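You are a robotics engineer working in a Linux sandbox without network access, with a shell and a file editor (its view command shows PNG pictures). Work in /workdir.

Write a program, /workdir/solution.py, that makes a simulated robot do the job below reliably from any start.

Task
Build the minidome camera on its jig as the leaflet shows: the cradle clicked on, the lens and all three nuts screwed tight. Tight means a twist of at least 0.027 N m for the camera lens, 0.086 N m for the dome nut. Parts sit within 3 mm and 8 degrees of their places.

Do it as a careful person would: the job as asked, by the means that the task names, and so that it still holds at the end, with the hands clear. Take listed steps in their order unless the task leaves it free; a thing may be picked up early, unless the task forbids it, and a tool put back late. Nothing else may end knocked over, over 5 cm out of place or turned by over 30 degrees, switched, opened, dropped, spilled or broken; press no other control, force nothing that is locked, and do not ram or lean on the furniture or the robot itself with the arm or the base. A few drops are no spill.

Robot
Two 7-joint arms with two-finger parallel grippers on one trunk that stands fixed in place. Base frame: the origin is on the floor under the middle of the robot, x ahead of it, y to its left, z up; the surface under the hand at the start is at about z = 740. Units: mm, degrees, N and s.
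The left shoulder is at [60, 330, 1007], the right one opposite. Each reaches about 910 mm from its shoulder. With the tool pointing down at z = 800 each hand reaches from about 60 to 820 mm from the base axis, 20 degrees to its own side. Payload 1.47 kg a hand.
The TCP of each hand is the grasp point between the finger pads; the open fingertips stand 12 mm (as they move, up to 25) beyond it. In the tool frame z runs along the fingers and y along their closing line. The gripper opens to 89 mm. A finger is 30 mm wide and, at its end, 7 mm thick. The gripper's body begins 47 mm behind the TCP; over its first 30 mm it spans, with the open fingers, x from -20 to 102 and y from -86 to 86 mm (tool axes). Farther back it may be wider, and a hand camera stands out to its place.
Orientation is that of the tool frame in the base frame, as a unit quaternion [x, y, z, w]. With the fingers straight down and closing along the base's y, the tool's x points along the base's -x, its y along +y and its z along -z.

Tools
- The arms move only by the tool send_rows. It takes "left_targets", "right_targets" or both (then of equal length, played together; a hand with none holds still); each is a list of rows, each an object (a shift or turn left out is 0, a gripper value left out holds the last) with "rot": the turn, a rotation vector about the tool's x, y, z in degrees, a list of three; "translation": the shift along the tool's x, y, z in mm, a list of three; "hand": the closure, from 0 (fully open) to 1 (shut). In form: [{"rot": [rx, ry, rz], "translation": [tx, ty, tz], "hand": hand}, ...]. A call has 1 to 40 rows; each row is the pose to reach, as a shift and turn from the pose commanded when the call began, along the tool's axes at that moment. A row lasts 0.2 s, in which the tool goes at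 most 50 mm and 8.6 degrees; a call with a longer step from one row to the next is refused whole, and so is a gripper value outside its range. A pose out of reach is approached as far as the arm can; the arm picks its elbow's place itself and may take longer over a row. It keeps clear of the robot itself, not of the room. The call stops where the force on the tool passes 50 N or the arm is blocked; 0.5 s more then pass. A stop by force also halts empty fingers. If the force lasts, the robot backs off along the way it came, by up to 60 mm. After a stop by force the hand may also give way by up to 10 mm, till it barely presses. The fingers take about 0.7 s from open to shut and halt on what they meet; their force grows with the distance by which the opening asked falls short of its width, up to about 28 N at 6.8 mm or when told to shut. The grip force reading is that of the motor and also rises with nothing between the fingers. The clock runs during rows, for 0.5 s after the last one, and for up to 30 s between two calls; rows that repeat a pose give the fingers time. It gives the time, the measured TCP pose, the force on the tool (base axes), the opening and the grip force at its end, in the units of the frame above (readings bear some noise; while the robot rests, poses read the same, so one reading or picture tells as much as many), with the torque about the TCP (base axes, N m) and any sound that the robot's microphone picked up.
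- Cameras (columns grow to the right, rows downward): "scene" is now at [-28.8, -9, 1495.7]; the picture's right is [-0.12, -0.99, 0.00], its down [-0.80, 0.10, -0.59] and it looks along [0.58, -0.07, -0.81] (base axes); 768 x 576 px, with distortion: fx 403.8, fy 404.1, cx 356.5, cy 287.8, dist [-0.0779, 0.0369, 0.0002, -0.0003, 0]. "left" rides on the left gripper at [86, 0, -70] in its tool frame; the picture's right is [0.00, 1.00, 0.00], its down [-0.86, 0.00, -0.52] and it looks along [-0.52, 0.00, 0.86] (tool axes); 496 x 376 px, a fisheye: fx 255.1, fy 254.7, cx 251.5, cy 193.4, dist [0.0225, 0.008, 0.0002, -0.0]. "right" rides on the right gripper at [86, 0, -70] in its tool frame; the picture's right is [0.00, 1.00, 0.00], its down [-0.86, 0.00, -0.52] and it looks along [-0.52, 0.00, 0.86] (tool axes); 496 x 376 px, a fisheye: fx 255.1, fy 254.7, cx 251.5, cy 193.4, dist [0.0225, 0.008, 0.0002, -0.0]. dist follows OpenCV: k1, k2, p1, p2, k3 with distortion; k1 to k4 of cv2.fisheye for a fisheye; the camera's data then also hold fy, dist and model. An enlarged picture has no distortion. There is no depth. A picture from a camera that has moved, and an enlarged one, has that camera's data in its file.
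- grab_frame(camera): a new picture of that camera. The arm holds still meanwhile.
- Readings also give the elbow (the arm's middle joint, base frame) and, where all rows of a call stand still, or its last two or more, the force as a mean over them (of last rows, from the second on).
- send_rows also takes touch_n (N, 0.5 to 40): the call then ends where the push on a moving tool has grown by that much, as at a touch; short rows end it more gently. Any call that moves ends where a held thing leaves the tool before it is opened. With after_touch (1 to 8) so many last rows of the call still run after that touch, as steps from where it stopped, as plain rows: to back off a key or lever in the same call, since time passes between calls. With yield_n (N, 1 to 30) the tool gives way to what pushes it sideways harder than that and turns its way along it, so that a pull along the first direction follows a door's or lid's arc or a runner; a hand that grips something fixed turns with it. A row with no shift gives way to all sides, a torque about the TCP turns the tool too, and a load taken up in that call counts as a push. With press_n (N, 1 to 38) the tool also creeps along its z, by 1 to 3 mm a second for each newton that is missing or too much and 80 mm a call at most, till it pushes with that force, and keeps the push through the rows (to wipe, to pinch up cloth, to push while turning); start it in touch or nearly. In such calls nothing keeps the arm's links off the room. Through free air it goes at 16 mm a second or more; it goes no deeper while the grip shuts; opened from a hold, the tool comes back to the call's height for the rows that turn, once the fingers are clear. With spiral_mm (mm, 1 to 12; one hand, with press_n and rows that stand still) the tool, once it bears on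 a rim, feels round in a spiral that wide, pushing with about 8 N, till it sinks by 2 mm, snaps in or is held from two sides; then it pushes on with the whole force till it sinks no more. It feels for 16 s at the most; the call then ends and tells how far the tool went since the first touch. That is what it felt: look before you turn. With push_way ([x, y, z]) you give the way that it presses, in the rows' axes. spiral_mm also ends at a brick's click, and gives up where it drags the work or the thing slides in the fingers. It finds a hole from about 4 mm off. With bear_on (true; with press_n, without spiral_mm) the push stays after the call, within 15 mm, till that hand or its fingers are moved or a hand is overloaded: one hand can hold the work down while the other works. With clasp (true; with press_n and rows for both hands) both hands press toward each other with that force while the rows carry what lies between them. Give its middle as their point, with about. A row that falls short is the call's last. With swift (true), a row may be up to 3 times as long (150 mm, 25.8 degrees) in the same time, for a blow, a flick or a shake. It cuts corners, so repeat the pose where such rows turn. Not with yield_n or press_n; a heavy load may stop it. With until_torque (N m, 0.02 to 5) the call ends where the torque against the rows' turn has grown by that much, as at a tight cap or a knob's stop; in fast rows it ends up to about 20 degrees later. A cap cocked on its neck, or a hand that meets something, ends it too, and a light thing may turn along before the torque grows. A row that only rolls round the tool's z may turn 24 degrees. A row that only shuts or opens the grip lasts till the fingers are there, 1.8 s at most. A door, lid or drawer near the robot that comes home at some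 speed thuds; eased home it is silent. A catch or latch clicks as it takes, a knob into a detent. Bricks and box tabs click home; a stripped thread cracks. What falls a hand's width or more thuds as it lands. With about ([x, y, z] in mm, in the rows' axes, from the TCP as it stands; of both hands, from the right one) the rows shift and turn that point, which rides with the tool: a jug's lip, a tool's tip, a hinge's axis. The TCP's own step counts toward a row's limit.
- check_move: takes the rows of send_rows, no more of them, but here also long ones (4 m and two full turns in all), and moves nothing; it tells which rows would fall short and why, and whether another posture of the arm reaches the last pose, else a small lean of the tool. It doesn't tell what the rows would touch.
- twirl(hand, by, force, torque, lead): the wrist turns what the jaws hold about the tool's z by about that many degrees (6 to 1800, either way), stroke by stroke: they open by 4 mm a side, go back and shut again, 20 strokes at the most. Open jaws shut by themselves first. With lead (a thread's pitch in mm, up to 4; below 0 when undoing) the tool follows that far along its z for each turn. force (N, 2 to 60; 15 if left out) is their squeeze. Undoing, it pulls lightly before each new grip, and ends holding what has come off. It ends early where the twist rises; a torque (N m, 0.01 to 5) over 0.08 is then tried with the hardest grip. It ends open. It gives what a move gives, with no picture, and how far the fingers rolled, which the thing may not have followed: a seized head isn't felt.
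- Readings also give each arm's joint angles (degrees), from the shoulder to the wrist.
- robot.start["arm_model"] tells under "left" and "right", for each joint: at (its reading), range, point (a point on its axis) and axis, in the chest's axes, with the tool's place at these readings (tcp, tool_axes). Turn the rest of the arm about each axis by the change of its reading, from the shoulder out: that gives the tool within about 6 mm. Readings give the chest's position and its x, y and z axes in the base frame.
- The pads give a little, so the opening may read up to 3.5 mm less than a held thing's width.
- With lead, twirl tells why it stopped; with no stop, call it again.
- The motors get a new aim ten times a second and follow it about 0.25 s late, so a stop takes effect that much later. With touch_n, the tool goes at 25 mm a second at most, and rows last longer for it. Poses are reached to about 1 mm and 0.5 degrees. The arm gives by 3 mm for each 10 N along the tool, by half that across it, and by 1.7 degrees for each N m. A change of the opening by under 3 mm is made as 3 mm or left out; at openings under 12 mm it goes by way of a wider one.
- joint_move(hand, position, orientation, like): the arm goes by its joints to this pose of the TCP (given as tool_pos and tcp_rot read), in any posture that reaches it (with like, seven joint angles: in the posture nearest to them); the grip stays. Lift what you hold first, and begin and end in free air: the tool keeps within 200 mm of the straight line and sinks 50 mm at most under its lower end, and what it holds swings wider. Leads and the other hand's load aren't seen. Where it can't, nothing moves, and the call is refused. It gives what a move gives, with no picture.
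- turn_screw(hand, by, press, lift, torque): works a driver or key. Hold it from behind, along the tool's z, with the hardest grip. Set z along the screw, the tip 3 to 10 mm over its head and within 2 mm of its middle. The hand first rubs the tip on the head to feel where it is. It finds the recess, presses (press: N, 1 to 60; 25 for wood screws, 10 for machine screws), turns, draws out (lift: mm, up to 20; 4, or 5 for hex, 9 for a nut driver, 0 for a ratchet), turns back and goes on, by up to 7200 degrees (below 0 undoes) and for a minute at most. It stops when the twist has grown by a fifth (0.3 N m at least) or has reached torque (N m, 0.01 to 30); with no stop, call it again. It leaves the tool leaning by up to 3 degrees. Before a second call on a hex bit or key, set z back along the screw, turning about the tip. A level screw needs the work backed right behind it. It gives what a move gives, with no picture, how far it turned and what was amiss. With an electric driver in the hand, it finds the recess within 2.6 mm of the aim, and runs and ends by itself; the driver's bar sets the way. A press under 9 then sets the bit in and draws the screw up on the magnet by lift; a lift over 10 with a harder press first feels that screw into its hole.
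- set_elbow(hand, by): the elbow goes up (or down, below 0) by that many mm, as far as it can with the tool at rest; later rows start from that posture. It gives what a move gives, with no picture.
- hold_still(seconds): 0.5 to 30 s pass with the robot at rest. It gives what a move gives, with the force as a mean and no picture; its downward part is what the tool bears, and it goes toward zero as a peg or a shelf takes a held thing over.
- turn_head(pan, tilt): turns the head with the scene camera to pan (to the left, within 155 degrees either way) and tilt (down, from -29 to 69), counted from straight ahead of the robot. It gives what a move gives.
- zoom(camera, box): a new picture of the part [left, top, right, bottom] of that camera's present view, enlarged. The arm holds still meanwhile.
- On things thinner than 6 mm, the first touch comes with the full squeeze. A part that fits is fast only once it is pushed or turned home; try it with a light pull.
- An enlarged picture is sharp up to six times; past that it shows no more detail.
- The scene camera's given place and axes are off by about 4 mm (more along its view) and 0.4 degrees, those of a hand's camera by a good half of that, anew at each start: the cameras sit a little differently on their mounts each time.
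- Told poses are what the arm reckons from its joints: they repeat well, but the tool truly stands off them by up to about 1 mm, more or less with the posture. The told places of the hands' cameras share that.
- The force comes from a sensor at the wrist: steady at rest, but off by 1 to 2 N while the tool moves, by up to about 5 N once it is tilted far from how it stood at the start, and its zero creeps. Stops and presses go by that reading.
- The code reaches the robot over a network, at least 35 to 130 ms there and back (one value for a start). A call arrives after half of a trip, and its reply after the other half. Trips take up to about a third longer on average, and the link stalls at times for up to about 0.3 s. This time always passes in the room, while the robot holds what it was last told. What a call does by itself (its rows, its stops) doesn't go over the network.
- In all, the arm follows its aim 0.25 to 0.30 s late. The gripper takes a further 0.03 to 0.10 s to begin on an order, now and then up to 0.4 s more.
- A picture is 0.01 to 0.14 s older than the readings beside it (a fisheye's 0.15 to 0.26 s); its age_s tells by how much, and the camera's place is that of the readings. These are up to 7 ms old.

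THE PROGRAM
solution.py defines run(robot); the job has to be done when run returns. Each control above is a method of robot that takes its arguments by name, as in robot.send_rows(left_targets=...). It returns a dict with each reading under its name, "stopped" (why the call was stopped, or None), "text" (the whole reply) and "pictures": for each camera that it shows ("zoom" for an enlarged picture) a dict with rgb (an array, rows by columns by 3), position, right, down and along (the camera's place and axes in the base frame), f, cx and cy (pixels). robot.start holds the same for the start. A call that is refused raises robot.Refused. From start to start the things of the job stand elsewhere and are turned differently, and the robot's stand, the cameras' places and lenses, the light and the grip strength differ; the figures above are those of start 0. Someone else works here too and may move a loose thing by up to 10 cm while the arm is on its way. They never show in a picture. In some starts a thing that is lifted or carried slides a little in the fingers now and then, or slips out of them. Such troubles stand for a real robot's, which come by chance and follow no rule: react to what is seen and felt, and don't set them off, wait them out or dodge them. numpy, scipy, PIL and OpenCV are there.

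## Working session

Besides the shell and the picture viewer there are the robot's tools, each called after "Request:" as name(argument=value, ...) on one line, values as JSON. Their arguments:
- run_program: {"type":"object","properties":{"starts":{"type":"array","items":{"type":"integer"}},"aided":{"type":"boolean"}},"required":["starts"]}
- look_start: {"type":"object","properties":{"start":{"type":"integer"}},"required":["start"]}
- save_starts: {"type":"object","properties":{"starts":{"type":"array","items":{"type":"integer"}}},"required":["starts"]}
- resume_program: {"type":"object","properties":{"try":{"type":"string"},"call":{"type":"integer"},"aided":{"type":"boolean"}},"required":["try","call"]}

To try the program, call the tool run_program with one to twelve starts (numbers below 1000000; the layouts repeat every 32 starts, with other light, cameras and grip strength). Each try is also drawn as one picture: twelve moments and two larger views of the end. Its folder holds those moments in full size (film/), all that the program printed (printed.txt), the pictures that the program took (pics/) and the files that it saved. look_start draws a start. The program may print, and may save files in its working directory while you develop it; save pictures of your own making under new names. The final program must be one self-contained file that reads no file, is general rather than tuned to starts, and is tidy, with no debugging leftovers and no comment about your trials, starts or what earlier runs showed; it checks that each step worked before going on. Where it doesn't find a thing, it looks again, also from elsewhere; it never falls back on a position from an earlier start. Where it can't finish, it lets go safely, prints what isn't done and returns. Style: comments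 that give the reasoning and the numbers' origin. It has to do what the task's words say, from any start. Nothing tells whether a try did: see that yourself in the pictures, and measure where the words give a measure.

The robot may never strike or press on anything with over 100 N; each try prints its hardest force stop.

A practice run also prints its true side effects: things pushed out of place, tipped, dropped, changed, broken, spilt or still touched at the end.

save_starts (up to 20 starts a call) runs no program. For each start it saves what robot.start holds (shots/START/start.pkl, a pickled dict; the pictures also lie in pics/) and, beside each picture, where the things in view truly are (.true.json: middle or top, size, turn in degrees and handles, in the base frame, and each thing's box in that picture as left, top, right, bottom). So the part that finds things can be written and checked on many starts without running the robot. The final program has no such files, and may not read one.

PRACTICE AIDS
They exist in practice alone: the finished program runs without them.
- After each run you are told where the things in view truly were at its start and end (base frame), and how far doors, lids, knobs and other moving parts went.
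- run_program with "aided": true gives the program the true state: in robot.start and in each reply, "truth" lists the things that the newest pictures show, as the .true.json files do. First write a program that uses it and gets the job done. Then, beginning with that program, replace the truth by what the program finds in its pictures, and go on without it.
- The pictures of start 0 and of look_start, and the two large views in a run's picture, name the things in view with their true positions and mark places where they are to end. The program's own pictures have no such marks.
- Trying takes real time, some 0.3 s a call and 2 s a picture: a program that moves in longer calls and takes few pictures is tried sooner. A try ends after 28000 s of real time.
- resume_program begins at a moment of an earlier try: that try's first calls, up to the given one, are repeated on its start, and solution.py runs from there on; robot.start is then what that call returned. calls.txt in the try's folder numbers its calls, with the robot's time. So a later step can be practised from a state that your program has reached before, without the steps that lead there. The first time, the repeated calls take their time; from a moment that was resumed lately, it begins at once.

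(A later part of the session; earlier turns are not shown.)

```bash
cd /workdir; ls; ls src dev; cat /tmp/tail_sh.py; wc -l src/*; diff -r src /tmp/src_final_a | head -250
```

```text
dev
pics
runs
shots
solution.py
src
start0
dev:
base.py
build.py
collect.py
collect2.py
dims.pkl
dims.py
ed.py
lib.py
log.py
mos.py
offline.py
old_tail.py
ov.py
replay.py
shapes0.py
src_v1
src_v2
t_hunt.py
t_hunt.sh
t_observe.py
t_plans.py
t_survey.py
tail_drop.py
tail_fast.py
tail_flip.py
tail_near.py
tail_topple.py
tap.py
tw.sh

src:
10_geom.py
20_solid.py
30_parts.py
40_view.py
45_survey.py
50_arm.py
60_drive.py
70_plan.py
75_bench.py
78_strokes.py
80_job.py
STOP, LIMIT = 1, 620
_shove = Job.shove
def shove(self, arm, way, length):
    t = arm.load; P = lambda: [p.round(1).tolist() for p in carry(inverse(t.pose) @ self.bench.jig, [(*a, 0) for a in PEGS])[:, :2] if np.abs(p).max() < 30]
    print('   SHOVE', P(), 'board way', t.pose[:2, :2].T @ way, length, 'aligned %.1f' % abs(arm.tool[:2, 1] @ way), 'hold', inverse(t.held)[:3, 3]); _shove(self, arm, way, length); print('   SHOVED', P())
Job.shove = shove
    99 src/10_geom.py
   141 src/20_solid.py
   146 src/30_parts.py
   208 src/40_view.py
   163 src/45_survey.py
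   128 src/50_arm.py
   145 src/60_drive.py
   242 src/70_plan.py
   347 src/75_bench.py
    65 src/78_strokes.py
   581 src/80_job.py
  2265 total
diff -r src/30_parts.py /tmp/src_final_a/30_parts.py
85,88d84
< # A peg that stands through the board catches on its plug, its socket and the lines along its holes' edges.
< # These are the fields between those lines, each as its middle and half its size.
< FIELDS = np.array([(0, 0, 21, 12.2), (-4.4, 15, 16.6, 2.8), (19.4, 15, 1.6, 2.8), (0, 19.4, 21, 1.6),
<                    (-14.9, -15, 6.1, 2.8), (8.9, -15, 12.1, 2.8), (0, -19.4, 21, 1.6), (0, 0, 7, 7), (-18.5, 3, 2.2, 9)])
diff -r src/75_bench.py /tmp/src_final_a/75_bench.py
284,304d283
<     def next_shove(self, thing):
<         """For a board with a peg well inside its outline: the direction and length of the next shove. Else None.
< 
<         On a grid of shifts along the board's sides, it counts the steps to where no peg (4 mm in radius) is left in it.
<         A peg may stay in a field or leave it, but not enter one. The longest straight run down that count comes first.
<         """
<         pegs = carry(inverse(thing.pose) @ self.jig, [(*at, 0) for at in PEGS])[:, :2]
<         if self.built or thing.kind is not BOARD or lean_of(thing.pose) > 10 or np.abs(pegs).max(axis=1).min() > 18.5:
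<             return None
<         places = pegs[:, None] - (np.indices((61, 61)).transpose(1, 2, 0) - 30)[:, :, None, None]
<         gaps = np.linalg.norm(np.maximum(np.abs(places - FIELDS[:, :2]) - FIELDS[:, 2:], 0), axis=-1)
<         passable = np.all((gaps >= np.minimum(gaps[30, 30], 3.3)) | (gaps[30, 30] < 2.5), axis=(2, 3))
<         reached, steps = np.all(gaps > 4, axis=(2, 3)), np.zeros((61, 61))
<         for _ in range(60):
<             steps += ~reached
<             reached = ndimage.binary_dilation(reached, mask=passable)
<         runs = [(next((k for k in range(30) if steps[30 + (k + 1) * x, 30 + (k + 1) * y] != steps[30, 30] - k - 1), 30),
<                  x, y) for x, y in ((1, 0), (-1, 0), (0, 1), (0, -1))]
<         length, x, y = max(runs)
<         return (thing.pose[:2, :2] @ (x, y), length) if length else None
< 
diff -r src/80_job.py /tmp/src_final_a/80_job.py
234,241d233
<     def shoves(self, thing):
<         """The same for a board stuck on a peg: a pad faces the way to go, and leans so that its corner gets deep."""
<         shove = self.bench.next_shove(thing)
<         for asides in ((0, 2, -2), (4, -4), (6, -6)) if shove else ():
<             holds = [shift(*polar(aside, way)) @ pinch(BOARD.width, BOARD.tip, way, tilt)
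<                      for aside, way, tilt in itertools.product(asides, SIDES, (24, -24))]
<             yield [hold for hold in holds if abs((thing.pose @ hold)[:2, 1] @ shove[0]) > 0.9], [thing.pose]
< 
243c235
<         for errands, lenience in itertools.product((self.shoves, self.errands), (0.0, FINGER_MARGIN + 0.5)):
---
>         for lenience in (0.0, FINGER_MARGIN + 0.5):
245c237
<             for holds, goals in errands(thing):
---
>             for holds, goals in self.errands(thing):
313,330d304
<     def shove(self, arm, way, length):
<         """Works a stuck board along, lets go and looks again. Under a steady push it creeps by 0.1 to 0.2 mm a second.
< 
<         A pad's face bears 32 N before it rides up the plug; along the pads, friction bears half of that.
<         """
<         thing, zero, start = arm.load, arm.force, arm.tool[:2, 3]
<         force = 32 if abs(arm.tool[:2, 1] @ way) > 0.9 else 16
<         for _ in range(18):
<             if (arm.tool[:2, 3] - start) @ way > length + 2:      # the fingers give by that much
<                 break
<             missing = force + (arm.force - zero)[:2] @ way
<             step = shift(*np.clip(missing / 2, -1, 6) * way)      # the arm's aim leads by half a millimetre a newton
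<             self.move(arm, [step @ arm.aim @ thing.held], rest=29 if missing < 6 else 3)
<         arm.go(arm.tool, rest=2)
<         self.let_go(arm, thing)
<         thing.sure = self.examine(arm, thing, 8, loose=True)
<         self.withdraw(arm)
< 
426,427d399
<             elif self.bench.next_shove(thing):
<                 self.shove(plan.arm, *self.bench.next_shove(thing))
```

Request:
run_program(starts=[26,29], aided=true)

```text
start 26: the program ran to its end; ended at 313 s after 130 calls; force stops 0; side effects: none; picture: runs/063_start26/film.png
truly, at the start (base frame, mm): dome base middle [566.0, 200.0, 756.0], turned -172.0 degrees; blue sealing ring middle [748.0, 151.0, 754.0], turned -90.0 degrees; camera board middle [607.0, 11.0, 757.0], turned 138.0 degrees; sensor block middle [413.0, -37.0, 750.0], turned 0.0 degrees; infrared ring middle [765.0, -136.0, 744.0], turned -108.0 degrees; lens hood middle [504.0, -12.0, 745.0], turned 81.0 degrees; dome cover middle [635.0, -280.0, 768.0], turned 120.0 degrees; sensor cradle middle [563.0, 335.0, 749.0], turned -98.0 degrees; camera lens middle [525.0, -129.0, 749.0], turned 65.0 degrees; dome nut middle [364.0, -92.0, 747.0], turned 105.0 degrees; dome nut middle [538.0, -387.0, 747.0], turned -102.0 degrees; dome nut middle [785.0, -212.0, 747.0], turned -90.0 degrees; yellow network plug middle [661.0, 426.0, 746.0], turned -90.0 degrees
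truly, at the end (base frame, mm): dome base middle [566.0, 200.0, 756.0], turned -172.0 degrees; blue sealing ring middle [748.0, 151.0, 754.0], turned -90.0 degrees; camera board middle [613.0, 17.0, 757.0], turned 130.0 degrees; sensor block middle [413.0, -37.0, 750.0], turned 0.0 degrees; infrared ring middle [765.0, -136.0, 744.0], turned -108.0 degrees; lens hood middle [504.0, -12.0, 745.0], turned 81.0 degrees; dome cover middle [635.0, -280.0, 768.0], turned 120.0 degrees; sensor cradle middle [563.0, 335.0, 749.0], turned -98.0 degrees; camera lens middle [525.0, -129.0, 749.0], turned 65.0 degrees; dome nut middle [364.0, -92.0, 747.0], turned 105.0 degrees; dome nut middle [538.0, -387.0, 747.0], turned -102.0 degrees; dome nut middle [785.0, -212.0, 747.0], turned -90.0 degrees; leaflet middle [931.0, -34.0, 873.0], turned -87.0 degrees; yellow network plug middle [661.0, 426.0, 746.0], turned -90.0 degrees; gel crimp carton middle [993.0, 251.0, 757.0], turned -92.0 degrees
Trouble: the fingers met something at the camera board
Trouble: no way to take the camera board
Trouble: the fingers met something at the camera board
END t 313 real 637

start 29: the program ran to its end; ended at 390 s after 169 calls; force stops 0; side effects: md base is still touched; picture: runs/063_start29/film.png
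truly, at the start (base frame, mm): dome base middle [394.0, 280.0, 756.0], turned -75.0 degrees; blue sealing ring middle [748.0, 151.0, 754.0], turned -90.0 degrees; camera board middle [671.0, -68.0, 758.0], turned 159.0 degrees; sensor block middle [567.0, 226.0, 750.0], turned -60.0 degrees; infrared ring middle [370.0, -83.0, 744.0], turned 167.0 degrees; lens hood middle [805.0, -298.0, 745.0], turned 122.0 degrees; dome cover middle [605.0, -294.0, 768.0], turned -44.0 degrees; sensor cradle middle [805.0, 269.0, 749.0], turned 134.0 degrees; camera lens middle [767.0, -399.0, 749.0], turned 18.0 degrees; dome nut middle [790.0, -200.0, 747.0], turned 36.0 degrees; dome nut middle [757.0, -437.0, 747.0], turned -36.0 degrees; dome nut middle [640.0, -416.0, 747.0], turned -37.0 degrees; yellow network plug middle [661.0, 426.0, 746.0], turned -90.0 degrees; green power plug middle [660.0, 491.0, 746.0], turned -90.0 degrees
truly, at the end (base frame, mm): dome base middle [649.0, -39.0, 791.0], turned -90.0 degrees; blue sealing ring middle [748.0, 151.0, 754.0], turned -90.0 degrees; camera board middle [482.0, -60.0, 746.0], turned -139.0 degrees; sensor block middle [567.0, 226.0, 750.0], turned -60.0 degrees; infrared ring middle [370.0, -83.0, 744.0], turned 167.0 degrees; lens hood middle [805.0, -298.0, 745.0], turned 122.0 degrees; dome cover middle [605.0, -294.0, 768.0], turned -44.0 degrees; sensor cradle middle [805.0, 269.0, 749.0], turned 134.0 degrees; camera lens middle [767.0, -399.0, 749.0], turned 18.0 degrees; dome nut middle [790.0, -200.0, 747.0], turned 36.0 degrees; dome nut middle [757.0, -437.0, 747.0], turned -36.0 degrees; dome nut middle [640.0, -416.0, 747.0], turned -37.0 degrees; leaflet middle [945.0, -39.0, 873.0], turned -90.0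 degrees; dome screw carton middle [988.0, -314.0, 777.0], turned -87.0 degrees; drying sachet carton middle [878.0, -414.0, 757.0], turned -152.0 degrees; gel crimp carton middle [993.0, 251.0, 757.0], turned -92.0 degrees
Trouble: the fingers, at 0.0 mm, have missed the camera board
END t 390 real 621
```

```bash
cd /workdir; for s in 26 29; do echo == $s; grep -v -E "^ +[0-9]+ +[0-9]+s " runs/063_start$s/log.txt | cut -c1-220; done
```

```text
== 26
== find_jig after call 0 t 0 real 0
      calibrate 0.89 [-0.6  -1.2  -1.23  0.   -0.   -0.13]
      sight 16 jig [651.05 -39.35 752.  ] moved [-4.8  -0.98  0.53] rise 0.39 sup 0.89
      sight 16 jig [651.07 -33.72 752.  ] moved [-4.77  4.65  0.58] rise -7.04 sup 0.59
      sight 16 jig [650.83 -39.48 752.  ] moved [-5.01 -1.11  0.6 ] rise 0.65 sup 0.65
      sight 16 jig [651.13 -44.19 752.  ] moved [-4.71 -5.82  0.56] rise -7.08 sup 0.59
   stock base(565,202) cover(646,-276) ring(749,152) board(607,10) ir(767,-136) nut(540,-388) nut(788,-212) nut(363,-94) cradle(562,336) block(412,-40) hood(504,-14) lens(526,-131)  wall -485
== feel_bench right after call 16 t 15 real 45
      calibrate 0.80 [-0.6  -1.32 -1.27  0.   -0.   -0.19]
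   level 0.10
== feel_bench left after call 24 t 39 real 69
      calibrate 0.93 [-0.24 -1.25  1.7  -0.   -0.    0.13]
   level 0.00
== mount base after call 33 t 52 real 86
   plan left tilt 24 0.0s yaw 138 -> 138 goal [606.9   10.39 752.  ] [ 25.  17.   4. 120.  12.  20. -23.] 
      see 36 board loose ok [607.86  11.39 752.  ] moved [0.96 1.   0.   0.05] | L 0.81 z-1.2 F 0.86 z-1.0 l1.8 | 0.4s
      see 38 board loose ok [607.07  11.84 752.  ] moved [-0.8   0.44  0.   -0.17] | L 0.76 z-0.1 F 0.78 z-0.6 l0.9 | 0.4s
Trouble: the fingers met something at the camera board
   stock base(565,202) cover(646,-276) ring(749,152) board?(607,11) ir(767,-136) nut(540,-388) nut(363,-94) nut(788,-212) cradle(562,336) block(412,-40) hood(504,-14) lens(526,-131)  wall -485
      blots 56 [[607.0, 16.0, 758.0]]
      see 57 board loose ok ASKEW 178.0 [607.39  11.05 752.26] moved [ 0.25 -5.29  0.26 -3.19] | L 0.85 z-1.6 F 0.79 z-0.4 l1.2 S 0.66 z-0.5 l1.2 S 0.65 z-0.4 l1.2 S 0.66 z-11.7 l163.4 S 0.65 z-0.4 l1.2 S 0.76 z+2.0 l178
Trouble: no way to take the camera board
   stock base(565,202) cover(646,-276) ring(749,152) board?(607,11) ir(767,-136) nut(540,-389) nut(363,-94) nut(788,-212) cradle(562,336) block(412,-40) hood(504,-14) lens(526,-131)  wall -485
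      blots 72 [[604.0, 9.0, 758.0]]
      see 73 board loose ok [607.16  12.06 752.  ] moved [ 3.47  2.72  0.   -0.13] | L 0.81 z-1.8 F 0.87 z-0.4 l2.6 | 0.4s
   plan left tilt 24 0.0s yaw -42 -> -42 goal [607.16  12.06 752.  ] [ 25.  17.   4. 120.  13.  20. 156.] 
      see 76 board loose ok [607.63  11.91 752.  ] moved [ 0.47 -0.15  0.   -0.36] | L 0.72 z-1.7 F 0.79 z-1.2 l1.7 | 0.4s
      see 78 board loose ok [608.17  11.32 752.  ] moved [ 0.55 -0.59  0.    0.07] | L 0.72 z-0.9 F 0.83 z-0.6 l1.4 | 0.4s
Trouble: the fingers met something at the camera board
   stock base(565,202) cover(646,-276) ring(749,152) board?(607,11) ir(767,-136) nut(363,-94) nut(540,-388) nut(788,-212) cradle(562,336) block(412,-40) hood(504,-14) lens(526,-131)  wall -485
      see 97 board loose ok ASKEW 2.1 [607.93  11.61 753.06] moved [ 1.3   1.01  1.06 -0.35] | L 0.81 z-3.8 F 0.86 z-2.9 l2.1 | 0.4s
   plan right tilt 24 0.0s yaw 138 -> 138 goal [607.93  11.61 753.06] [19. 54.  3. 53. 21. 85. 59.] 
      see 101 board loose ok ASKEW 1.1 [607.05  11.6  752.43] moved [-0.88 -0.01 -0.62  0.29] | L 0.65 z-3.5 F 0.72 z-2.3 l1.5 | 0.4s
      see 103 board loose ok ASKEW 1.3 [607.21  11.11 752.53] moved [ 0.16 -0.48  0.1   0.02] | L 0.68 z-1.1 F 0.70 z-1.2 l0.2 S 0.51 z-1.2 l0.2 S 0.51 z-1.2 l0.2 S 0.42 z+1.0 l152.8 S 0.23 z+5.2 l61.5 S 0.52 z-1.7 l179.
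   SHOVE [[-19.2, 19.2], [6.8, 10.9]] board way [-1. -0.] 8 aligned 1.0 hold [ 0.06 -9.75 30.15]
      see 130 board loose ok ASKEW 1.3 [613.26  16.76 752.52] moved [-0.1  -0.85  0.59 -7.47] | L 0.62 z-1.1 F 0.70 z-0.9 l2.2 S 0.45 z-0.9 l2.2 S 0.45 z-0.9 l2.2 S 0.28 z+6.0 l140.9 S 0.21 z-0.3 l23.3 S 0.57 z+1.3 l177.
END t 313 real 637
== 29
== find_jig after call 0 t 0 real 0
      calibrate 0.93 [ 1.69 -2.3  -0.54 -0.    0.   -0.11]
      sight 18 jig [649.95 -38.51 752.  ] moved [ -6.59 -10.86  -0.18] rise 1.68 sup 0.74
      sight 18 jig [651.24 -35.09 752.  ] moved [-5.29 -7.44 -0.22] rise -2.41 sup 0.53
      sight 18 jig [650.15 -38.5  752.  ] moved [ -6.38 -10.85  -0.15] rise 1.76 sup 0.59
      sight 18 jig [647.29 -41.9  752.  ] moved [ -9.24 -14.25  -0.14] rise -1.59 sup 0.53
   stock base(388,280) cover(597,-303) ring(749,153) board(670,-68) ir(368,-84) nut(641,-418) nut(760,-439) nut(793,-200) cradle(808,272) block(566,227) hood(808,-299) lens(770,-401)  wall -485
== feel_bench right after call 18 t 19 real 45
      calibrate 0.93 [ 1.68 -2.33 -0.53 -0.   -0.   -0.11]
   level 0.50
== feel_bench left after call 26 t 44 real 72
      calibrate 0.81 [ 0.58 -2.95 -3.14  0.   -0.   -0.  ]
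   level -0.20
== mount base after call 35 t 60 real 93
   plan right tilt 24 0.0s yaw -111 -> -111 goal [670.45 -68.05 752.  ] [ 21.  28.  -7.  99.  33.  43. -76.] 
      see 39 board loose ok [670.46 -68.95 752.  ] moved [ 0.01 -0.9   0.   -0.  ] | L 0.82 z-2.1 F 0.84 z-2.4 l1.7 | 0.4s
      see 41 board loose ok [670.12 -68.77 752.  ] moved [-0.34  0.18  0.   -0.3 ] | L 0.74 z-3.1 F 0.73 z-1.1 l1.7 | 0.4s
   SHOVE [[-26.4, 21.3], [9.9, 5.6]] board way [-0. -1.] 3 aligned 1.0 hold [-1.5   0.04 30.3 ]
      see 68 board loose ok [667.1  -68.7  752.31] moved [0.72 0.14 0.   4.82] | L 0.76 z-2.7 F 0.80 z-1.5 l2.9 | 0.4s
   SHOVED [[-25.4, 26.2], [9.5, 7.7]]
   plan right tilt 24 0.0s yaw 163 -> 163 goal [667.1  -68.7  752.31] [ 26.  25.   4. 106. -36.  36.  74.] 
      see 72 board loose ok [666.89 -68.46 752.31] moved [-0.21  0.24  0.   -0.93] | L 0.79 z-2.7 F 0.87 z-2.6 l2.2 | 0.4s
      see 74 board loose ok [666.72 -68.31 752.31] moved [-0.17  0.15  0.   -0.09] | L 0.62 z-0.3 F 0.81 z-1.1 l1.8 | 0.4s
   SHOVE [[-25.6, 26.3], [9.7, 8.3]] board way [-1. -0.] 16 aligned 1.0 hold [ 0.09 -1.89 32.9 ]
      see 102 board loose ok [671.41 -57.1  750.88] moved [-1.22  0.28  0.    1.01] | L 0.61 z-0.1 F 0.73 z+0.0 l3.0 | 0.4s
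   SHOVED [[-13.7, 25.2], [21.7, 7.5]]
   plan right tilt 0 0.1s yaw -108 -> -108 goal [480. -60. 740.] [ 25.  44.  -0.  67.  -2.  69. -46.] 
      see 106 board loose ok ASKEW 3.7 [672.13 -56.46 753.45] moved [ 0.72  0.64  2.56 -0.37] | L 0.58 z-0.4 F 0.87 z+0.9 l5.9 | 0.4s
   plan right tilt 0 0.1s yaw -109 -> -109 goal [480. -60. 740.] [ 22.  40.   0.  74.   3.  64. -50.] 
      see 109 board loose ok ASKEW 3.7 [672.28 -56.89 753.45] moved [ 0.15 -0.42  0.   -0.05] | L 0.89 z-1.1 F 0.86 z-1.0 l0.3 | 0.4s
      see 111 board loose ok ASKEW 3.5 [671.82 -56.43 753.35] moved [-0.46  0.46 -0.09  0.02] | L 0.87 z-1.4 F 0.86 z-1.6 l0.2 | 0.5s
Trouble: the fingers, at 0.0 mm, have missed the camera board
   stock base(388,280) cover(597,-303) ring(749,153) board?(673,-57) ir(368,-84) nut(641,-418) nut(760,-439) nut(793,-200) cradle(808,272) block(566,227) hood(808,-299) lens(770,-401)  wall -485
      blots 132 [[669.0, -53.0, 758.0]]
      see 133 board loose ok [672.04 -57.5  752.  ] moved [ 2.63 -4.11  0.    0.55] | L 0.67 z-1.8 F 0.84 z-0.8 l3.5 | 0.4s
   plan right tilt 8 0.1s yaw 70 -> 130 goal [480. -60. 740.] [ 27.  58.  -1.  42.  -5.  86. 137.] 
      see 136 board loose ok [671.91 -57.08 752.  ] moved [-0.13  0.41  0.    0.94] | L 0.73 z-0.8 F 0.72 z-0.8 l0.9 | 0.4s
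      see 138 board loose ok [672.03 -56.3  752.  ] moved [ 0.11  0.78  0.   -0.08] | L 0.74 z+0.7 F 0.85 z-0.2 l1.4 | 0.4s
      lowered to -0.9
   plan right tilt 0 0.1s yaw -165 -> -180 goal [647.6  -38.51 752.  ] [61. 55. -0. 52.  0. 73. 46.] 
      see 163 base loose ok [391.83 278.85 740.  ] moved [ 3.44 -1.52  0.   -0.21] | L 0.87 z-0.3 F 0.87 z-0.2 l0.2 | 1.0s
      see 165 base loose ok [391.61 279.05 740.  ] moved [-0.23  0.2   0.    0.06] | L 0.87 z-0.0 F 0.87 z+0.1 l0.2 | 0.9s
END t 390 real 621
```

```bash
cd /workdir; sed -n 195,470p src/80_job.py
```

```text
        if not kind.period:
            thing.pose = thing.pose @ turn(z=yaw_of(seat) - yaw_of(thing.pose))
        for tilt, arm in itertools.product(TILTS[:{SEAL: 9, NUT: 7}.get(kind, 3)], self.arms):
            plan = best_plan(arm, space, thing, grasps(kind, tilt), goals, kind.guide + HOVER, self.whim, suits)
            if plan:
                return plan
        return None

    def errands(self, thing):
        """Pairs of holds and goals that put a part on a free spot, where the right hand can take it straight down."""
        kind, back = thing.kind, inverse(thing.pose)
        spots = [shift(*spot, TABLE) for spot in self.bench.free_spots(self.right, kind.radius, thing)
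                 if norm(spot - thing.middle()[:2]) > 30]
        tilts = (*TILTS, 40, -40, 50, -50)
        if lean_of(thing.pose) < 45:
            goals = [spot @ turn(z=yaw_of(thing.pose) + yaw) for spot in spots for yaw in (0, 60, -60)]
            yield from ((holds(kind, tilt), goals) for tilt in tilts for holds in (grasps, makeshifts))
            return

        def laid(footing, roll, fall=0):
            pose = turn(y=-roll) @ inverse(footing) @ thing.pose
            pose = raised(pose, fall - carry(pose, kind.points)[:, 2].min())
            return [spot @ turn(z=heading) @ pose for spot in spots for heading in (0, 45, -45)]

        if kind in (BOARD, INFRARED) and lean_of(thing.pose) > 165:
            # A flat part falls back unless it is rolled well past its edge. That takes the hand from as far as it can
            # lean one way to 48 degrees the other, where its camera keeps it from coming right down.
            for footing in footings(thing):
                yield [back @ footing @ pinch(kind.below, 1.0, 0, 58)], laid(footing, 106, fall=20)
        else:
            for footing in footings(thing):
                yield [back @ footing @ righting(thing)], laid(footing, min(lean_of(thing.pose), 70))
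        # Where it cannot be righted, it is first carried as it lies to where a hand that leans away still reaches it.
        spots = [spot for spot in spots if norm(spot[:2, 3] - self.right.chain.shoulder[:2]) < 570]
        for tilt, footing in itertools.product(tilts, footings(thing)):
            tip = max(thing.middle()[2] - footing[2, 3] - 5, 1)
            ways = SIDES if kind.radius < 25 else (0, 180)      # only a small part can be taken end to end
            yield [back @ footing @ hold for hold in pinches(kind, tip, ways, tilt)], laid(footing, 0)

    def shoves(self, thing):
        """The same for a board stuck on a peg: a pad faces the way to go, and leans so that its corner gets deep."""
        shove = self.bench.next_shove(thing)
        for asides in ((0, 2, -2), (4, -4), (6, -6)) if shove else ():
            holds = [shift(*polar(aside, way)) @ pinch(BOARD.width, BOARD.tip, way, tilt)
                     for aside, way, tilt in itertools.product(asides, SIDES, (24, -24))]
            yield [hold for hold in holds if abs((thing.pose @ hold)[:2, 1] @ shove[0]) > 0.9], [thing.pose]

    def plan_to_bench(self, thing):
        for errands, lenience in itertools.product((self.shoves, self.errands), (0.0, FINGER_MARGIN + 0.5)):
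            space = self.bench.space(thing, lenience)
            for holds, goals in errands(thing):
                for arm in self.nearest(thing.pose[:3, 3]):
                    plan = best_plan(arm, space, thing, holds, goals, 10.0, self.whim)
                    if plan:
                        return plan
        self.bench.barred.clear()
        raise Trouble(f'no way to take the {thing.kind.name}')

    def take(self, thing, plan, deep):
        """Looks twice on the way down, and grips. Returns False if what it sees calls for another plan.

        A part that only goes to another spot may be askew or hard to get at, so that is taken as deep as can be felt.
        """
        arm, kind, bench = plan.arm, thing.kind, self.bench
        clear = kind.height - kind.tip      # that far back, the fingertips are above the part
        planned, level = thing.pose, thing.level
        self.visit(arm, plan.joints)
        arm.grip(gape(kind, plan.hold))
        for distance, back in ((16, clear + 8), (5, clear + 3)):
            if not self.examine(arm, thing, distance, loose=True):
                raise Trouble(f'the {kind.name} is not where it was')
            space, at_part = bench.space(thing, plan.lenience + 1), thing.pose @ plan.hold
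            if (thing.level != level or lean_of(inverse(planned) @ thing.pose) > 8 or bench.is_home(thing)
                    or space.finger_slack(at_part, gape(kind, plan.hold)) < 0
                    or not space.allows(arm.chain, arm.joints, errand(space, thing, plan.hold, plan.goal, plan.hover))):
                self.withdraw(arm)
                bench.map_fixtures()
                return False
            arm.go(at_part @ shift(z=-back), rest=2 if distance > 5 else 0)
        arm.feel(at_part, 6, mm=4)
        if norm(gap(arm.tool, at_part)[:3]) > (1.5 if level else 3.5):
            bench.barred.append(at_part)
            raise Trouble(f'the fingers met something at the {kind.name}')
        if deep:
            arm.grip(grips(kind, plan.hold)[0])
            arm.feel(at_part @ shift(z=kind.tip), 3)
        for _ in range(5):      # on the soft hood the fingers may stop a millimetre or two off what is asked
            arm.grip(*grips(kind, plan.hold))
            if kind is not HOOD or 0.3 < kind.span(plan.hold) - arm.opening < 2:
                break
        arm.load, thing.held = thing, inverse(arm.tool) @ thing.pose
        thing.held[1, 3] = inverse(plan.hold)[1, 3]      # the fingers have drawn it to their middle
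        if not arm.holds():
            bench.barred.append(at_part)
            raise Trouble(f'the fingers, at {arm.opening:.1f} mm, have missed the {kind.name}')
        return True

    def move(self, arm, poses, **options):
        """Leads the load through poses."""
        thing = arm.load
        try:
            if arm.holds():
                arm.follow([pose @ inverse(thing.held) for pose in poses], **options)
        finally:
            thing.pose = arm.tool @ thing.held
        if not arm.holds():
            raise Trouble(f'the fingers, at {arm.opening:.1f} mm, do not hold the {thing.kind.name}')

    def unhook(self, arm):
        """Slides the load clear of the jig's pegs. If it sticks, it creeps under a steady pull; the grip bears 25 N."""
        thing = arm.load
        (way, distance), start = self.bench.way_out(thing), thing.pose[:2, 3]
        for _ in range(45):
            if (thing.pose[:2, 3] - start) @ way >= distance:
                break
            pull = shift(*3 * way, -1) if norm(arm.force) < 25 else shift()      # downward, or the fingers ride up
            self.move(arm, [pull @ arm.aim @ thing.held], rest=4)

    def shove(self, arm, way, length):
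        """Works a stuck board along, lets go and looks again. Under a steady push it creeps by 0.1 to 0.2 mm a second.

        A pad's face bears 32 N before it rides up the plug; along the pads, friction bears half of that.
        """
        thing, zero, start = arm.load, arm.force, arm.tool[:2, 3]
        force = 32 if abs(arm.tool[:2, 1] @ way) > 0.9 else 16
        for _ in range(18):
            if (arm.tool[:2, 3] - start) @ way > length + 2:      # the fingers give by that much
                break
            missing = force + (arm.force - zero)[:2] @ way
            step = shift(*np.clip(missing / 2, -1, 6) * way)      # the arm's aim leads by half a millimetre a newton
            self.move(arm, [step @ arm.aim @ thing.held], rest=29 if missing < 6 else 3)
        arm.go(arm.tool, rest=2)
        self.let_go(arm, thing)
        thing.sure = self.examine(arm, thing, 8, loose=True)
        self.withdraw(arm)

    def bring(self, arm, end):
        thing = arm.load
        self.move(arm, carrying(self.bench.space(thing), thing, inverse(thing.held), end), rest=2)

    def lower(self, arm, goal, height):
        """Feels the load down to a height above its goal. Returns the height that it got to."""
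        thing = arm.load
        arm.feel(raised(goal, height) @ inverse(thing.held))
        thing.pose = arm.tool @ thing.held
        return thing.pose[2, 3] - goal[2, 3]

    def let_go(self, arm, thing):
        arm.grip(gape(thing.kind, inverse(thing.held)))
        arm.load = thing.held = None
        arm.go(raised(arm.aim, thing.kind.height - thing.kind.tip + 15), mm=15, rest=2)

    def set_down(self, arm):
        """Puts the load down at its haven."""
        thing = arm.load
        self.bring(arm, raised(thing.haven, 10))
        self.lower(arm, thing.haven, -3)
        thing.pose = thing.haven
        thing.sure = thing.level = lean_of(thing.haven) < 1
        if not thing.sure:      # let go at a slant, it will still tip or roll
            self.bench.leads[thing.kind] = thing.pose
        self.let_go(arm, thing)
        self.withdraw(arm)

    # ------------------------------------------------------------ putting parts together

    def align(self, arm, goal):
        """Sees the load and what takes it in one picture. Returns how far off its believed place the arm finds that.

        The farther off, the better the fit has to be. What the arm finds holds only for this arm and posture.
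        """
        thing = arm.load
        kind, hand = thing.kind, arm.hand_solids()
        view = arm.look(goal[:3, 3] + [0, 0, kind.guide + HOVER / 2 + kind.height / 3], kind.radius + 24)
        thing.pose, thing.level = arm.tool @ thing.held, True
        if not thing.observe(view, 5, hand) or lean_of(thing.pose) > 10:
            raise Trouble(f'the {kind.name} is not in the fingers as it was taken')
        thing.held = inverse(arm.tool) @ thing.pose
        solids, believed, blockers, turns = self.bench.receiver(thing)
        pose, _, support = sight(view, solids, believed, STRAY, hand + blockers, turns)
        error = pose @ inverse(believed)
        return error if support > PRESENT + 0.03 * norm(gap(goal, error @ goal)[:2]) else np.eye(4)

    def insert(self, arm, goal):
        """Feels the load down into its seat. If it stands on the rim, it looks again, and then tries round about."""
        thing = arm.load
        kind = thing.kind
        stop = max(kind.drop, kind.proud) + (1.0 if kind is LENS else 2.0)      # the lens has but 2 mm of lead-in
        around = [*polar(1.0, np.arange(0, 360, 90)).T, *polar(2.0, np.arange(0, 360, 60)).T]
        for number, offset in enumerate([(0, 0), (0, 0), *around]):
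            if number < 2:
                error = self.align(arm, goal)
            aim = shift(*offset) @ error @ goal
            self.move(arm, between(arm.aim @ thing.held, raised(aim, kind.guide + 3), mm=4))
            height = self.lower(arm, aim, kind.drop or -2)
            if kind is NUT and height < kind.proud - 3.5:
                raise Trouble('the dome nut meets no thread, as if it were upside down')
            if height < stop:
                break
            self.move(arm, between(thing.pose, raised(aim, kind.guide + (3 if number else HOVER)), mm=5), rest=2)
        else:
            raise Trouble(f'the {kind.name} does not go in')
        arm.load = None       # from here on it stays where it is, whatever happens
        if kind.thread:
            arm.go(raised(arm.aim @ thing.held, -0.5) @ turn(z=-FIRST_TURN) @ inverse(thing.held))
        self.let_go(arm, thing)
        thing.pose, thing.level = raised(aim, kind.proud), True
        if not self.examine(arm, thing, 4):
            raise Trouble(f'the {kind.name} is not where it was put')
        if kind is BASE:      # the jig has now been seen from closer by; all later parts are reckoned from the base
            self.bench.jig = error @ self.bench.jig
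        else:
            thing.pose = inverse(error) @ thing.pose
        self.withdraw(arm)

    def mount(self, kind):
        """Puts a part in its place. One that is out of reach for that, askew or in the way goes to the bench first."""
        for _ in range(10):
            thing = self.current = self.find(kind)
            if self.bench.is_home(thing):
                self.bench.build_in(thing)
                self.current = None
                return thing
            to_seat = thing.kind is kind and thing.level and self.plan_to_seat(thing)
            plan = to_seat or self.plan_to_bench(thing)
            if not self.take(thing, plan, deep=not to_seat):
                continue
            thing.haven = thing.pose if to_seat else plan.goal
            if to_seat:
                self.bring(plan.arm, raised(plan.goal, plan.hover))
                self.insert(plan.arm, plan.goal)
            elif self.bench.next_shove(thing):
                self.shove(plan.arm, *self.bench.next_shove(thing))
            else:
                self.unhook(plan.arm)
                self.set_down(plan.arm)
        raise Trouble(f'the {kind.name} does not get to its place')

    def stand_by(self, thing, home, holds, opening, swings):
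        """Brings the fingers just above a built-in part and sights it. holds gives the hand's poses for a tilt."""
        space = self.bench.space(thing)
        for tilt, arm, swing in itertools.product(TILTS[:7], self.arms, swings):
            stance = best_stance(arm, space, home, holds(tilt), opening, swing, self.whim)
            if stance:
                self.visit(arm, stance.joints)
                arm.go(raised(home @ stance.hold, 24), opening, rest=2)
                self.inspect(arm, thing)
                home[:2, 3] = thing.pose[:2, 3]
                return stance
        raise Trouble(f'no way to get at the {thing.kind.name}')

    def inspect(self, arm, thing):
        """Sights a built-in part. Returns whether it is as high as it should be, and level."""
        believed = thing.pose.copy()
        there = self.examine(arm, thing, STRAY)
        believed[:2, 3], as_believed = thing.pose[:2, 3], thing.level
        thing.pose, thing.level = believed, True
        if not there:
            raise Trouble(f'the {thing.kind.name} is not in its place')
        return as_believed

    def home_of(self, thing):
        return raised(thing.pose, self.bench.jig[2, 3] + thing.kind.seat - thing.pose[2, 3])

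    def click(self, cradle):
        """Presses the cradle's rim with the fingertips; in the grip it would slide before it snaps, at about 22 N."""
        opening, home = 21.3, self.home_of(cradle)      # that opening puts the middle of each fingertip on the rim
        stance = self.stand_by(cradle, home, lambda tilt: [pinch(opening, CRADLE.height, way, tilt) for way in SIDES],
                               opening, swings=(0,))
        arm, on_rim = stance.arm, home @ stance.hold
        arm.go(raised(on_rim, 7), rest=0)
        arm.feel(raised(on_rim, -2), 3, mm=2)
        press = {'push_way': (-on_rim[2, :3]).round(3).tolist()}
        for force in (26, 35):
            arm.follow([arm.aim], rest=9, press_n=force, yield_n=2, **press)
            snapped = 'snap' in arm.heard
```

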